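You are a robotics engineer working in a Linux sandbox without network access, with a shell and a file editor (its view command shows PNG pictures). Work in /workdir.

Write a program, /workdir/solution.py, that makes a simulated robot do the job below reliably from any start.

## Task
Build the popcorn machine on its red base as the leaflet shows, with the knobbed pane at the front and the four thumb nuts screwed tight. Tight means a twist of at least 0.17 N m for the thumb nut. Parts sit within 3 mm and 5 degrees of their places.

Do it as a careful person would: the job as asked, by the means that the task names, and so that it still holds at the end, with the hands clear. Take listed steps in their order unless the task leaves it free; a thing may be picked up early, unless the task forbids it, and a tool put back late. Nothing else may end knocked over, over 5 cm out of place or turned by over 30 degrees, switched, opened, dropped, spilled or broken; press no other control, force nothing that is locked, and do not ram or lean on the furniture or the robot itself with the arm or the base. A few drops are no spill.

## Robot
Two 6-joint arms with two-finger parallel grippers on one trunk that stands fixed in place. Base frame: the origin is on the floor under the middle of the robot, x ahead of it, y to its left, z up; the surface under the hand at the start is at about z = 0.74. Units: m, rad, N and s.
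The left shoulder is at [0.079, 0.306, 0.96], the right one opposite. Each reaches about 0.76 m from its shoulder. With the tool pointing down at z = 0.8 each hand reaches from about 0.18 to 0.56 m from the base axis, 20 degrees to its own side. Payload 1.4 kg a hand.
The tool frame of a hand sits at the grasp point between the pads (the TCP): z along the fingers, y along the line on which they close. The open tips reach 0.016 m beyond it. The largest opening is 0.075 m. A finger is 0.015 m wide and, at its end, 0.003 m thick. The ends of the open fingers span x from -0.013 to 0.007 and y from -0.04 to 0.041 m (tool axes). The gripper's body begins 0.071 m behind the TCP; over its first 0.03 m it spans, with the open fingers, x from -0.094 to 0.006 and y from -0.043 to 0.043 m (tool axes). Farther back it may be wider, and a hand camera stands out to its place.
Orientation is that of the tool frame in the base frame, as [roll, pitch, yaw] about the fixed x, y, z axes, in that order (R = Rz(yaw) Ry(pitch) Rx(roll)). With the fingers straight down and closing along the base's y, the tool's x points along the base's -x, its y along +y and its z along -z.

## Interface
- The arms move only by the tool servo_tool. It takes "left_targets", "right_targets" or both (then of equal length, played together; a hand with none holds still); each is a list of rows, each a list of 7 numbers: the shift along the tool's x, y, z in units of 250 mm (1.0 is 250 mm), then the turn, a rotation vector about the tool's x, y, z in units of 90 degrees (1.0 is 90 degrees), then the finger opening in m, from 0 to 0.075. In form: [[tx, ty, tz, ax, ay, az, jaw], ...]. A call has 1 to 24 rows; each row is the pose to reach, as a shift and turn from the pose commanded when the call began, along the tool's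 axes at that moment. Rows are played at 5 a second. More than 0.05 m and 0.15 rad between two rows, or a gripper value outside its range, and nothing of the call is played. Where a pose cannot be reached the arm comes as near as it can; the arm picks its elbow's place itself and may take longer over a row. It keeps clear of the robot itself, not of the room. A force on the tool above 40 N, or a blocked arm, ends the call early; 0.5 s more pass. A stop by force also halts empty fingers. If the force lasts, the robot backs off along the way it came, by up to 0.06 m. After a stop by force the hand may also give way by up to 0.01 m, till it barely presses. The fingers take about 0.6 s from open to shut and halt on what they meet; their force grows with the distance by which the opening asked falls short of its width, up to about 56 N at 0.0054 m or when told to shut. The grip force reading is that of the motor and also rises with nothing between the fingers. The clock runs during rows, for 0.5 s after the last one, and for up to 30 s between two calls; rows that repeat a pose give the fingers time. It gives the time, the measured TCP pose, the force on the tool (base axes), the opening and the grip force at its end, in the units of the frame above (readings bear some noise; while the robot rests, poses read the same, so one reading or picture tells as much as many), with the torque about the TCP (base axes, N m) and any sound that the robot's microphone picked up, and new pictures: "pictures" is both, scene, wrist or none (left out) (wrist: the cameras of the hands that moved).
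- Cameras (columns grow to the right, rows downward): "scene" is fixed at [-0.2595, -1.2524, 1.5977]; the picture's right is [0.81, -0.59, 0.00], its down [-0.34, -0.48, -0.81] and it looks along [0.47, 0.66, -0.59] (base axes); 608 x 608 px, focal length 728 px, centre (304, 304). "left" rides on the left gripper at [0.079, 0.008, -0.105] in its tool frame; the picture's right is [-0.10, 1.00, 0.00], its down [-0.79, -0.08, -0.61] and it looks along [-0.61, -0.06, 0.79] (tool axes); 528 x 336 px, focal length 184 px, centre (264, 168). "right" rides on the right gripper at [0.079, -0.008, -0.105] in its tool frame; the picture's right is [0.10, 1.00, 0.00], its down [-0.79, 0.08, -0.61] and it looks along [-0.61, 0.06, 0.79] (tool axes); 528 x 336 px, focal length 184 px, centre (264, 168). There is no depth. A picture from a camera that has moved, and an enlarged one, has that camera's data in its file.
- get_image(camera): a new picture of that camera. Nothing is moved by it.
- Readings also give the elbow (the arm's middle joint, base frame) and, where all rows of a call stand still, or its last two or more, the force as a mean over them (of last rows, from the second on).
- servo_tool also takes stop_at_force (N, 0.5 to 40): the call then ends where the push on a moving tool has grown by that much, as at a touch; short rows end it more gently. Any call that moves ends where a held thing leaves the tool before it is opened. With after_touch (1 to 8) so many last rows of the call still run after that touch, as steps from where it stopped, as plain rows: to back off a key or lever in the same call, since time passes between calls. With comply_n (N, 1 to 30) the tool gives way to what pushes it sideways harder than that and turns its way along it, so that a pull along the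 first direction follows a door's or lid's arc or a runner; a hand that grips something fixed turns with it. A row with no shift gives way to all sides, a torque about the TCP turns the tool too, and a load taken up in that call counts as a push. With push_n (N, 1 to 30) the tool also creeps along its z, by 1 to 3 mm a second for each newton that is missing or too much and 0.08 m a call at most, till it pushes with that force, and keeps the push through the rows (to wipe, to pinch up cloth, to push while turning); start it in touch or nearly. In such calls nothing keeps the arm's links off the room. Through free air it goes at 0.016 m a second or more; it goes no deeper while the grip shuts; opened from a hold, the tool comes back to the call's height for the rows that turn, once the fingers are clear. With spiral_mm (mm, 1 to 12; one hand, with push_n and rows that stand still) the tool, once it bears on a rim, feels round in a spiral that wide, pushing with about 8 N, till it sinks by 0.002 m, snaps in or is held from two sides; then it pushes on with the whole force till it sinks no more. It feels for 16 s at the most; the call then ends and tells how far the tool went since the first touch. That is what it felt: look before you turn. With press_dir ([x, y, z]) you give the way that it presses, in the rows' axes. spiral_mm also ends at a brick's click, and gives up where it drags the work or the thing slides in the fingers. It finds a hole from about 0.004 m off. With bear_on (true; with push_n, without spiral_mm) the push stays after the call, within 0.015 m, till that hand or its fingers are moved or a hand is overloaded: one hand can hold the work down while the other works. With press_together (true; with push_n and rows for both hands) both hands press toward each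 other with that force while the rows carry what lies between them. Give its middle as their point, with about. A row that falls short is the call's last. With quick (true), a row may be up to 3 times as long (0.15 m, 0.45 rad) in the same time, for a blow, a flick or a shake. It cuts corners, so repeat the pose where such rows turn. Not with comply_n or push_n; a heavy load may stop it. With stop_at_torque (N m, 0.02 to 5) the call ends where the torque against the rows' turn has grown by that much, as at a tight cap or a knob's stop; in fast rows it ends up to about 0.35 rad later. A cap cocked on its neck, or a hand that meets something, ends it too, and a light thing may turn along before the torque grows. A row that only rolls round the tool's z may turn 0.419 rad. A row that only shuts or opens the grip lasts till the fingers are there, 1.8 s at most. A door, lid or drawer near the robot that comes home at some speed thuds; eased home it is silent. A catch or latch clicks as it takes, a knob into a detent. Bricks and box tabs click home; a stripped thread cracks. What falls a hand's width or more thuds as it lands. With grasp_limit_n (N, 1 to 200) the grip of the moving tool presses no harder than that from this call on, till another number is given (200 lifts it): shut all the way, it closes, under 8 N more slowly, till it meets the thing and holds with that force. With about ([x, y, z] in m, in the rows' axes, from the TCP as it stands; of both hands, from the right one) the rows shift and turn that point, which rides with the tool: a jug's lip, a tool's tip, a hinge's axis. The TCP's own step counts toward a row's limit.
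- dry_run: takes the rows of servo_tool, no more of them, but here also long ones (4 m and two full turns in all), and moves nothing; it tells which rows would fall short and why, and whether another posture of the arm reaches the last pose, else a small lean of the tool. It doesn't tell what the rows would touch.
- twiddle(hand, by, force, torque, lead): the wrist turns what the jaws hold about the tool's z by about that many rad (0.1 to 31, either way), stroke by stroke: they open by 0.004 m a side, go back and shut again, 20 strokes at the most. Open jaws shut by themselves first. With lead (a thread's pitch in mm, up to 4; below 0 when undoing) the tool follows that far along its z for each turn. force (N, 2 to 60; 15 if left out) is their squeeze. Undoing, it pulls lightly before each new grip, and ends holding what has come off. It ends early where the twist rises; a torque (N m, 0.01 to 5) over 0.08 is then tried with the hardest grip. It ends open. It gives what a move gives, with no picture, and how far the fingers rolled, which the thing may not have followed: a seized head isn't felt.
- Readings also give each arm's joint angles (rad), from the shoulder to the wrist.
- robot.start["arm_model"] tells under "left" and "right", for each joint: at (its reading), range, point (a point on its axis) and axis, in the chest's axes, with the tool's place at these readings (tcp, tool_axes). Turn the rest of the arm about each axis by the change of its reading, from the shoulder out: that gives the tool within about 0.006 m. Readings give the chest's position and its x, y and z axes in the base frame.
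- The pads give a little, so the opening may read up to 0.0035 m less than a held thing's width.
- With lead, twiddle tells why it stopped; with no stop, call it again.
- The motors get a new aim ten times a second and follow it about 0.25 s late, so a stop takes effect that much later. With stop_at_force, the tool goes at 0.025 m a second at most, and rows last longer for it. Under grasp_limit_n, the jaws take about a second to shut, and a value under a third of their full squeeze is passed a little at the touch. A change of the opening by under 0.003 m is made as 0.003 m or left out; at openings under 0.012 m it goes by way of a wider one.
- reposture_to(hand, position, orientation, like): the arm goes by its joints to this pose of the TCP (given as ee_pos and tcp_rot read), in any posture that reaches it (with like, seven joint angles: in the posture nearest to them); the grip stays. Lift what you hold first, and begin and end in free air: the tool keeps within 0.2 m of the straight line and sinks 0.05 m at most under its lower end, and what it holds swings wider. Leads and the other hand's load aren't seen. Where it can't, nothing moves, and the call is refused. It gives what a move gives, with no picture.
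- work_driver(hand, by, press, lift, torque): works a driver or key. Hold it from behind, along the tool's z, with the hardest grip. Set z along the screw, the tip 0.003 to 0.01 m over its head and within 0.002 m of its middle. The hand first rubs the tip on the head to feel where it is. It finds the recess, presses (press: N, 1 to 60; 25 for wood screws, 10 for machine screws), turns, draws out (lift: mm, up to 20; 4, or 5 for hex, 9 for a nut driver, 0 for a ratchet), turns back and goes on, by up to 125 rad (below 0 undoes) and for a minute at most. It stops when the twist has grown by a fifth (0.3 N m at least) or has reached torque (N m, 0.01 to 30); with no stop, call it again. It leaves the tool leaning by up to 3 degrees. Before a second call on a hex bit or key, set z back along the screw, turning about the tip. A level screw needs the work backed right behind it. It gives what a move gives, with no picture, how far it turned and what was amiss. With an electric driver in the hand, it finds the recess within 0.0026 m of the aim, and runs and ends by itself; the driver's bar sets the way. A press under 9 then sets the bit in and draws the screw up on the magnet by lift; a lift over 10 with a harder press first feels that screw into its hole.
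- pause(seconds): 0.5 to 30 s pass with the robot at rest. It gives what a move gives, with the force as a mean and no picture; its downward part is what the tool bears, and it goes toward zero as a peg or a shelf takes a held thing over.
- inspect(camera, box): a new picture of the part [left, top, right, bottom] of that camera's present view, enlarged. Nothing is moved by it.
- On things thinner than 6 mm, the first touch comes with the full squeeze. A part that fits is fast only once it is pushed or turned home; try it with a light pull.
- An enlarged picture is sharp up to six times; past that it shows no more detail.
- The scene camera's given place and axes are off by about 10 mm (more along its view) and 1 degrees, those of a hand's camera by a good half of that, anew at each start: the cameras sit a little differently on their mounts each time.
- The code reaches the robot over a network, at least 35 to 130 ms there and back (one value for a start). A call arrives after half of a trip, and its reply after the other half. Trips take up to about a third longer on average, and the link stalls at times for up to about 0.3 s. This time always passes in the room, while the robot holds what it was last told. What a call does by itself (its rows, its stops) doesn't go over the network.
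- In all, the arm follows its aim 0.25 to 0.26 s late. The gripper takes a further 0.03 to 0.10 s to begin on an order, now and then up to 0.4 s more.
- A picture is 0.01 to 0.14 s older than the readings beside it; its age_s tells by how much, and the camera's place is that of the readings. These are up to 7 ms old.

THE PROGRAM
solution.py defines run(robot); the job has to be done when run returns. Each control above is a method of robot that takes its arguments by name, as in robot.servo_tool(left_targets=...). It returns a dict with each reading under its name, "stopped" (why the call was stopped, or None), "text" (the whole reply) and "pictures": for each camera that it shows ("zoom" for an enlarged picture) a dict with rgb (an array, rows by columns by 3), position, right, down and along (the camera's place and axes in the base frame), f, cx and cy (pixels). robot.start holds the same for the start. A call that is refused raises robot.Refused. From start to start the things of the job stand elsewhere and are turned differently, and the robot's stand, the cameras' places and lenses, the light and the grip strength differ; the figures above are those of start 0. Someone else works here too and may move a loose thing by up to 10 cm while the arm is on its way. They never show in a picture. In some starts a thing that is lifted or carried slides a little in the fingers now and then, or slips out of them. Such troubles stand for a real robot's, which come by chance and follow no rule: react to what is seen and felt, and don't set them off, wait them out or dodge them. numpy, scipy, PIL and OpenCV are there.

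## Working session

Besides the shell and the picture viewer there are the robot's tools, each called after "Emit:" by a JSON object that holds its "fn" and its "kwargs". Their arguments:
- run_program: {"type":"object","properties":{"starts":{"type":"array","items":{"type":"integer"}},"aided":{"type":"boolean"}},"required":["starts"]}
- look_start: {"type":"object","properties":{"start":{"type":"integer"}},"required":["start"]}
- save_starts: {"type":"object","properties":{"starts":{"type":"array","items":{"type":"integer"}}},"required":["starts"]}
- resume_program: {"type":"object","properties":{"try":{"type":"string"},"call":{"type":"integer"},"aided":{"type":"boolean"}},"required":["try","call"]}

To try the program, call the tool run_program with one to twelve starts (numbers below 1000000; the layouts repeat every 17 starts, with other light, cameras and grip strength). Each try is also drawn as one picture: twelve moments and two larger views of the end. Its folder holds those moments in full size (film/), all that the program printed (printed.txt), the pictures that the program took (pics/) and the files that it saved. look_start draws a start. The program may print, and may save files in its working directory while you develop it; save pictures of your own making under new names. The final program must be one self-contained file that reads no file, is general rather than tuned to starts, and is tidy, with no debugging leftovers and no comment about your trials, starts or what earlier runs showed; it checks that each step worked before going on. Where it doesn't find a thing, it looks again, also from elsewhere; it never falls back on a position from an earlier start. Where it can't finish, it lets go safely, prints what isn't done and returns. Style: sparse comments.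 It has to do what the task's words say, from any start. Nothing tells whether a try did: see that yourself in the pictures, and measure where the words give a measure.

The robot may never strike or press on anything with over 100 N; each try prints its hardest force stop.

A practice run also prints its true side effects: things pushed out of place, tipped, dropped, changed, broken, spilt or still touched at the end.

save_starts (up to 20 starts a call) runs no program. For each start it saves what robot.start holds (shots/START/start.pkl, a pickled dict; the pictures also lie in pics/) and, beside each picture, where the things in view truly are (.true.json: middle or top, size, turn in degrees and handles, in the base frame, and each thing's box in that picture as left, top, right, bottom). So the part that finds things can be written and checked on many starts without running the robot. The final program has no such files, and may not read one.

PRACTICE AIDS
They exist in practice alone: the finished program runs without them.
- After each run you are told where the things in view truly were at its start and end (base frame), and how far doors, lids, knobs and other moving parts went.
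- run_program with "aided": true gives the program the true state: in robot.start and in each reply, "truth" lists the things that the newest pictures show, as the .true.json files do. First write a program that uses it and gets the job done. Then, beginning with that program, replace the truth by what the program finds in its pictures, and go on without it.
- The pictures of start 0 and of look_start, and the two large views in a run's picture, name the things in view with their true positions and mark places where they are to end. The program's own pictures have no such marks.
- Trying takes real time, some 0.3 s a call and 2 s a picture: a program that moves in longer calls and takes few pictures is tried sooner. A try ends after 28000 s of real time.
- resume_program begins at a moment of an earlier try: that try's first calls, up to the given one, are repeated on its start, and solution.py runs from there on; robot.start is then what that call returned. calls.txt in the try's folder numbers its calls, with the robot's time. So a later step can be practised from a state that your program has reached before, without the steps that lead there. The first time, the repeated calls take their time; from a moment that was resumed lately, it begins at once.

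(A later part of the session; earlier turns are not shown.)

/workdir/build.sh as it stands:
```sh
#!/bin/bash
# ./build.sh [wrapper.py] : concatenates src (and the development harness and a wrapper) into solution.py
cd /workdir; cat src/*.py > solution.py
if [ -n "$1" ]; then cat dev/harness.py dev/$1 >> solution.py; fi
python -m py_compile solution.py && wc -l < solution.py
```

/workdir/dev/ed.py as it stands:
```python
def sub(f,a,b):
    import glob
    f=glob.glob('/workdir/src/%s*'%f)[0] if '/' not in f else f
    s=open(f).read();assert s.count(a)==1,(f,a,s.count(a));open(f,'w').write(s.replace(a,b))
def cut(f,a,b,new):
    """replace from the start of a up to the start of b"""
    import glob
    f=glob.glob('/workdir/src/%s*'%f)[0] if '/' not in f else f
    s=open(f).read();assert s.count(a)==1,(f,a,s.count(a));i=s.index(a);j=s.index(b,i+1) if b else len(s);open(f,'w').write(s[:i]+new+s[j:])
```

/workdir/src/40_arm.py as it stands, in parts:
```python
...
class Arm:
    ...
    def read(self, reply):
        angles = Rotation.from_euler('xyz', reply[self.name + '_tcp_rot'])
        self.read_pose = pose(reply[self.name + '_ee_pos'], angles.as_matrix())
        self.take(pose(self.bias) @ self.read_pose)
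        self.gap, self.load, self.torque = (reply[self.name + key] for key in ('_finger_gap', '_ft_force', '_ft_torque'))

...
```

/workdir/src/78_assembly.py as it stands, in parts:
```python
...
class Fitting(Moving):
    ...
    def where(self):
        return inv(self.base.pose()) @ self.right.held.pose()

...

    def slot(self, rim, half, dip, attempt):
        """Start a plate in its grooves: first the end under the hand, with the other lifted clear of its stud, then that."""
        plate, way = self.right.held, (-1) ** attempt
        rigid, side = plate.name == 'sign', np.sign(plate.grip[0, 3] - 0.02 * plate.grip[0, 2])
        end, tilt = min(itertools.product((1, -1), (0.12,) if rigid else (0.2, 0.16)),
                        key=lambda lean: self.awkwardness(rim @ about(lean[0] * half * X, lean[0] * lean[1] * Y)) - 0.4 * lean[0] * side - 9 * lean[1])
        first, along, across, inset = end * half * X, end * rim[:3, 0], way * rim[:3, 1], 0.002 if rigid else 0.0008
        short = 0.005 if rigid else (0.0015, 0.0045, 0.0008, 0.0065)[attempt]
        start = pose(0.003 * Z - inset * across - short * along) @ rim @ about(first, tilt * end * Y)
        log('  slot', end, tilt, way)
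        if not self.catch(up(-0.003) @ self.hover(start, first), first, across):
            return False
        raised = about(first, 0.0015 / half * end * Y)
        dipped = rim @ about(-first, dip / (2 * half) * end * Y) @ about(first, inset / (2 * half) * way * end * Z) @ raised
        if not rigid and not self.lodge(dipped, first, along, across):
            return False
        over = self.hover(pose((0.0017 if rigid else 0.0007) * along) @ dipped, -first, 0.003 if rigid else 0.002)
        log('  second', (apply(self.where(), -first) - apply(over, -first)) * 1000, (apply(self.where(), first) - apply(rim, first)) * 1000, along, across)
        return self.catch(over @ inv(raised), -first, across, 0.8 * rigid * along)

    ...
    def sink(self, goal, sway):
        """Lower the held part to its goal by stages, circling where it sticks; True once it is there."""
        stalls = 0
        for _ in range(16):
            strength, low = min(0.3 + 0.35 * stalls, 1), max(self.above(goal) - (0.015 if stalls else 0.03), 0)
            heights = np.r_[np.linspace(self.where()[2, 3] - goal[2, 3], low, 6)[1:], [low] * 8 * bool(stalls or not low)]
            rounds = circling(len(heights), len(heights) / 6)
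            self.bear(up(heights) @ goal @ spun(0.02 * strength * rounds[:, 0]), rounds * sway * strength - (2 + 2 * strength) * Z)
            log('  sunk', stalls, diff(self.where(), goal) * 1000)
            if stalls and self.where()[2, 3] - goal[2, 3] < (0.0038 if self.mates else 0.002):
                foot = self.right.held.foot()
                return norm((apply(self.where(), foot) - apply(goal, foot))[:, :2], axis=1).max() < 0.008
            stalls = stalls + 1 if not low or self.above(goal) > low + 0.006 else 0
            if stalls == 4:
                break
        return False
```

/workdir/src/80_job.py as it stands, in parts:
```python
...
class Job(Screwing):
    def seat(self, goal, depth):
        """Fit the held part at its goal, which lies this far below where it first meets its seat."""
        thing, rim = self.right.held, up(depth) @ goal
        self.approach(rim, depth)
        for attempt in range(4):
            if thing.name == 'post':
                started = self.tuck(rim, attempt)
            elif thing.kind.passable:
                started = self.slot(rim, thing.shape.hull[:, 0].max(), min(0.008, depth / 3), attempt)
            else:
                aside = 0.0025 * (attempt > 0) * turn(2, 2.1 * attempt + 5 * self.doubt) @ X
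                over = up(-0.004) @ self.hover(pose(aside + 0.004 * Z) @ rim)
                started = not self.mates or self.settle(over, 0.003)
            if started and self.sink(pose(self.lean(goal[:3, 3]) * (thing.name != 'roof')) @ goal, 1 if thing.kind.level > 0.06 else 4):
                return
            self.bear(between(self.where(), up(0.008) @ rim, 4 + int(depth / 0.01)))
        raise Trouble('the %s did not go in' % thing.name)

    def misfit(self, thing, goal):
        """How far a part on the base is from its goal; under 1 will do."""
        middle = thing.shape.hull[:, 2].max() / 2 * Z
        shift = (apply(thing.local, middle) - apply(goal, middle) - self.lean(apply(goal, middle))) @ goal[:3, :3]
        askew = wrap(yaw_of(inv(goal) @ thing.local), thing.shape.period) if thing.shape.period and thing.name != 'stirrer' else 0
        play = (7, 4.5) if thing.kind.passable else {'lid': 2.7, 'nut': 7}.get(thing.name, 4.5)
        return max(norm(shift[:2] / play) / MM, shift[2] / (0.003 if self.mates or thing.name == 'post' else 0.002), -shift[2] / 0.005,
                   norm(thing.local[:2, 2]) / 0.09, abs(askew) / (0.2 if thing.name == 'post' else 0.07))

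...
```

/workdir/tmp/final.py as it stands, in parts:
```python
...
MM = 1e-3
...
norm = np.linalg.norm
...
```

```bash
cd /workdir && python - <<'E'
exec(open('dev/ed.py').read())
sub('78','def slot(self, rim, half, dip, attempt):','def slot(self, rim, attempt):')
sub('78','''        plate, way = self.right.held, (-1) ** attempt
''','''        plate, way = self.right.held, (-1) ** attempt
        half = plate.shape.hull[:, 0].max()
''')
sub('78','''        short = 0.005 if rigid else (0.0015, 0.0045, 0.0008, 0.0065)[attempt]
''','''        short, dip = MM * np.array((5, (5, 3, 2.5, 4)[attempt]) if rigid else ((1.5, 4.5, 0.8, 6.5)[attempt], 8))
''')
sub('80','self.slot(rim, thing.shape.hull[:, 0].max(), min(0.008, depth / 3), attempt)','self.slot(rim, attempt)')
sub('78','''            if stalls and self.where()[2, 3]''','''            if stalls > (self.right.held.name == 'pan') and self.where()[2, 3]''')
sub('80','''                   norm(thing.local[:2, 2]) / 0.09, abs(askew)''','''                   norm(thing.local[:2, 2]) / (0.02 if thing.name == 'pan' else 0.09), abs(askew)''')
E
cat dev/sim.py; python dev/sim.py 035_start55/cp_trouble_0811.pkl 8 2>&1 | grep -v "^   " | head -30
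```

```text
# smoke test on a kinematic mock: python dev/sim.py CHECKPOINT [first step]
exec(open('/workdir/dev/fake.py').read())
import traceback,os
np.set_printoptions(precision=1)
V=[int(os.environ.get("V",0))]
def log(*a):
    if V[0] or str(a[0]).split()[0] in('TROUBLE','pass','relay','direct','strokes','drag') and a[0]!='drag': print('   ',*a,flush=True)
def seen(*a): pass
def shot(*a): pass
def probe(*a): pass
def where_from(job):
    tb=traceback.extract_tb(sys.exc_info()[2]);return '>'.join(f.name for f in tb)+':%d'%tb[-1].lineno
class Spy: n=0
class Mock:
    class Refused(Exception): pass
    def __init__(s,job):
        s.job=job;s.start=job.left.robot.start;s.t=0;s.pics=0;s.calls=0;s.last={'right_ft_torque':0,'right_grip_force':0}
        s.q={a.name:a.q.copy() for a in(job.left,job.right)};s.cmd={a.name:forward(a.aim,a.side) for a in(job.left,job.right)};s.gap={a.name:a.gap for a in(job.left,job.right)}
        for a in(job.left,job.right): a.robot=s;a.bias=0*a.bias
    def reply(s):
        s.calls+=1;out={'stopped':None}
        for n,side in(('left',1),('right',-1)):
            T=forward(s.q[n],side);out.update({n+'_ee_pos':T[:3,3],n+'_tcp_rot':Rotation.from_matrix(T[:3,:3]).as_euler('xyz'),n+'_finger_gap':s.gap[n],n+'_ft_force':[0,0,0],n+'_ft_torque':[0,0,getattr(s,'tz',0)]})
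        return out
    def servo_tool(s,left_targets=None,right_targets=None,**o):
        n='left' if left_targets else 'right';arm=getattr(s.job,n);rows=np.array(left_targets or right_targets);assert len(rows)<=24
        prev=np.eye(4)
        for r in rows:
            D=pose(r[:3]*.25,matrix(r[3:6]*PI/2));d=diff(D,prev);prev=D
            if norm(d[:3])>.05*(3 if o.get('quick') else 1) or norm(d[3:])>.15*(3 if o.get('quick') else 1): raise s.Refused('step')
            T=s.cmd[n]@D;a=inverse(T,arm.side)[0];s.q[n]=s.q[n].clip(a-DEADBAND,a+DEADBAND)
        s.cmd[n]=T;s.t+=len(rows)*.2+.6
        if rows[-1,6]>0: s.gap[n]=rows[-1,6]
        elif not arm.held: s.gap[n]=min((t for t in s.job.things if t.kind),key=lambda t:t.distance(apply(arm.pose(),[(0,0,.012)]))[0]).kind.width
        return s.reply()
    def reposture_to(s,hand,position,orientation,like):
        s.cmd[hand]=pose(position,Rotation.from_euler('xyz',orientation).as_matrix());return s.reply()
    def get_image(s,camera,key=None):
        s.pics+=1;arm=getattr(s.job,camera);T=forward(s.q[camera],arm.side)@arm.given_mount
        return {'pictures':{key or camera:dict(s.start['pictures'][camera],position=T[:3,3],right=T[:3,0],down=T[:3,1],along=T[:3,2])}}
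    def inspect(s,camera,box): return s.get_image(camera,'zoom')
class Test(Job):
    k=0
    def match(s,views,prior,spread,others=()): return prior,.7,np.diag([1e7]*3+[1e4]*3),np.zeros(6)
    def bear(s,poses,force=0*Z,at=0*Z): Job.bear(s,poses)
    def drag(s,grip,path): s.base.put(path[-1])
    def misfit(s,*a): Job.misfit(s,*a);return 0
    def pinch(s,*a): s.k+=1;s.right.robot.tz=.5*(s.k>3);Job.pinch(s,*a)
    def tighten(s,*a): s.k=0;Job.tighten(s,*a)
    def settle(s,T,d): Job.settle(s,T,d+.004);Job.settle(s,T,d);return True
    def catch(s,*a): Job.catch(s,*a);return True
    def on_stud(s,*a): Job.on_stud(s,*a);return True
    def lodge(s,*a): Job.lodge(s,*a);return True
    def let_go(s,arm,carrier=None,**k):
        th=arm.held;Job.let_go(s,arm,carrier,**k)
    def install(s,thing,goal,depth):
        Job.install(s,thing,goal,depth);thing.local=thing.goal
arg=sys.argv[1]
job=fakeworld(int(arg)) if arg.isdigit() else fakejob('/workdir/runs/'+arg)
job.drags=int(os.environ.get("DRAGS",0));job.__class__=Test;m=Mock(job);job.mates=[];job.doubt=0
for t in job.things:
    t.goal=t.home=t.local;t.dropped=False
done=sum(t.fitted for t in job.things);first=int(sys.argv[2]) if len(sys.argv)>2 else 0
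for k,step in enumerate(job.steps()):
    if k<done: continue
    if k<first:
        t=min((t for t in job.named(step[0]) if not t.fitted),key=lambda t:t.pose()[0,3]);t.carrier=job.base;t.local=t.goal=upright(np.array(step[1])*MM,step[2]);t.fitted=True;continue
    t0,s0,p0,c0=time.time(),m.t,m.pics,m.calls
    try: job.step(*step)
    except Trouble as e: print('FAILED',e);break
    print(k,step[0],'cpu %.0f sim %.0f pics %d calls %d'%(time.time()-t0,m.t-s0,m.pics-p0,m.calls-c0),flush=True)
job.withdraw()
8 post cpu 11 sim 99 pics 24 calls 51
9 narrow pane cpu 5 sim 61 pics 21 calls 30
10 narrow pane cpu 2 sim 67 pics 21 calls 32
11 wide pane cpu 5 sim 97 pics 22 calls 49
12 knobbed pane cpu 2 sim 62 pics 21 calls 31
13 roof cpu 1 sim 51 pics 16 calls 25
14 nut cpu 3 sim 111 pics 20 calls 50
15 nut cpu 3 sim 117 pics 20 calls 54
16 nut cpu 2 sim 119 pics 20 calls 54
17 nut cpu 3 sim 122 pics 20 calls 56
18 cup cpu 2 sim 51 pics 16 calls 25
19 sign cpu 1 sim 53 pics 21 calls 27
```

```bash
cd /workdir && cat dev/mix.sh; cat dev/mix*.py | head -120
```

```text
#!/bin/bash
# dev/mix.sh 'LIMIT=..;MODES={};PAIR=()'
cd /workdir; cp dev/w_mix.py dev/_w.py; echo "$1" >> dev/_w.py; ./build.sh _w.pycat: 'dev/mix*.py': No such file or directory
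```

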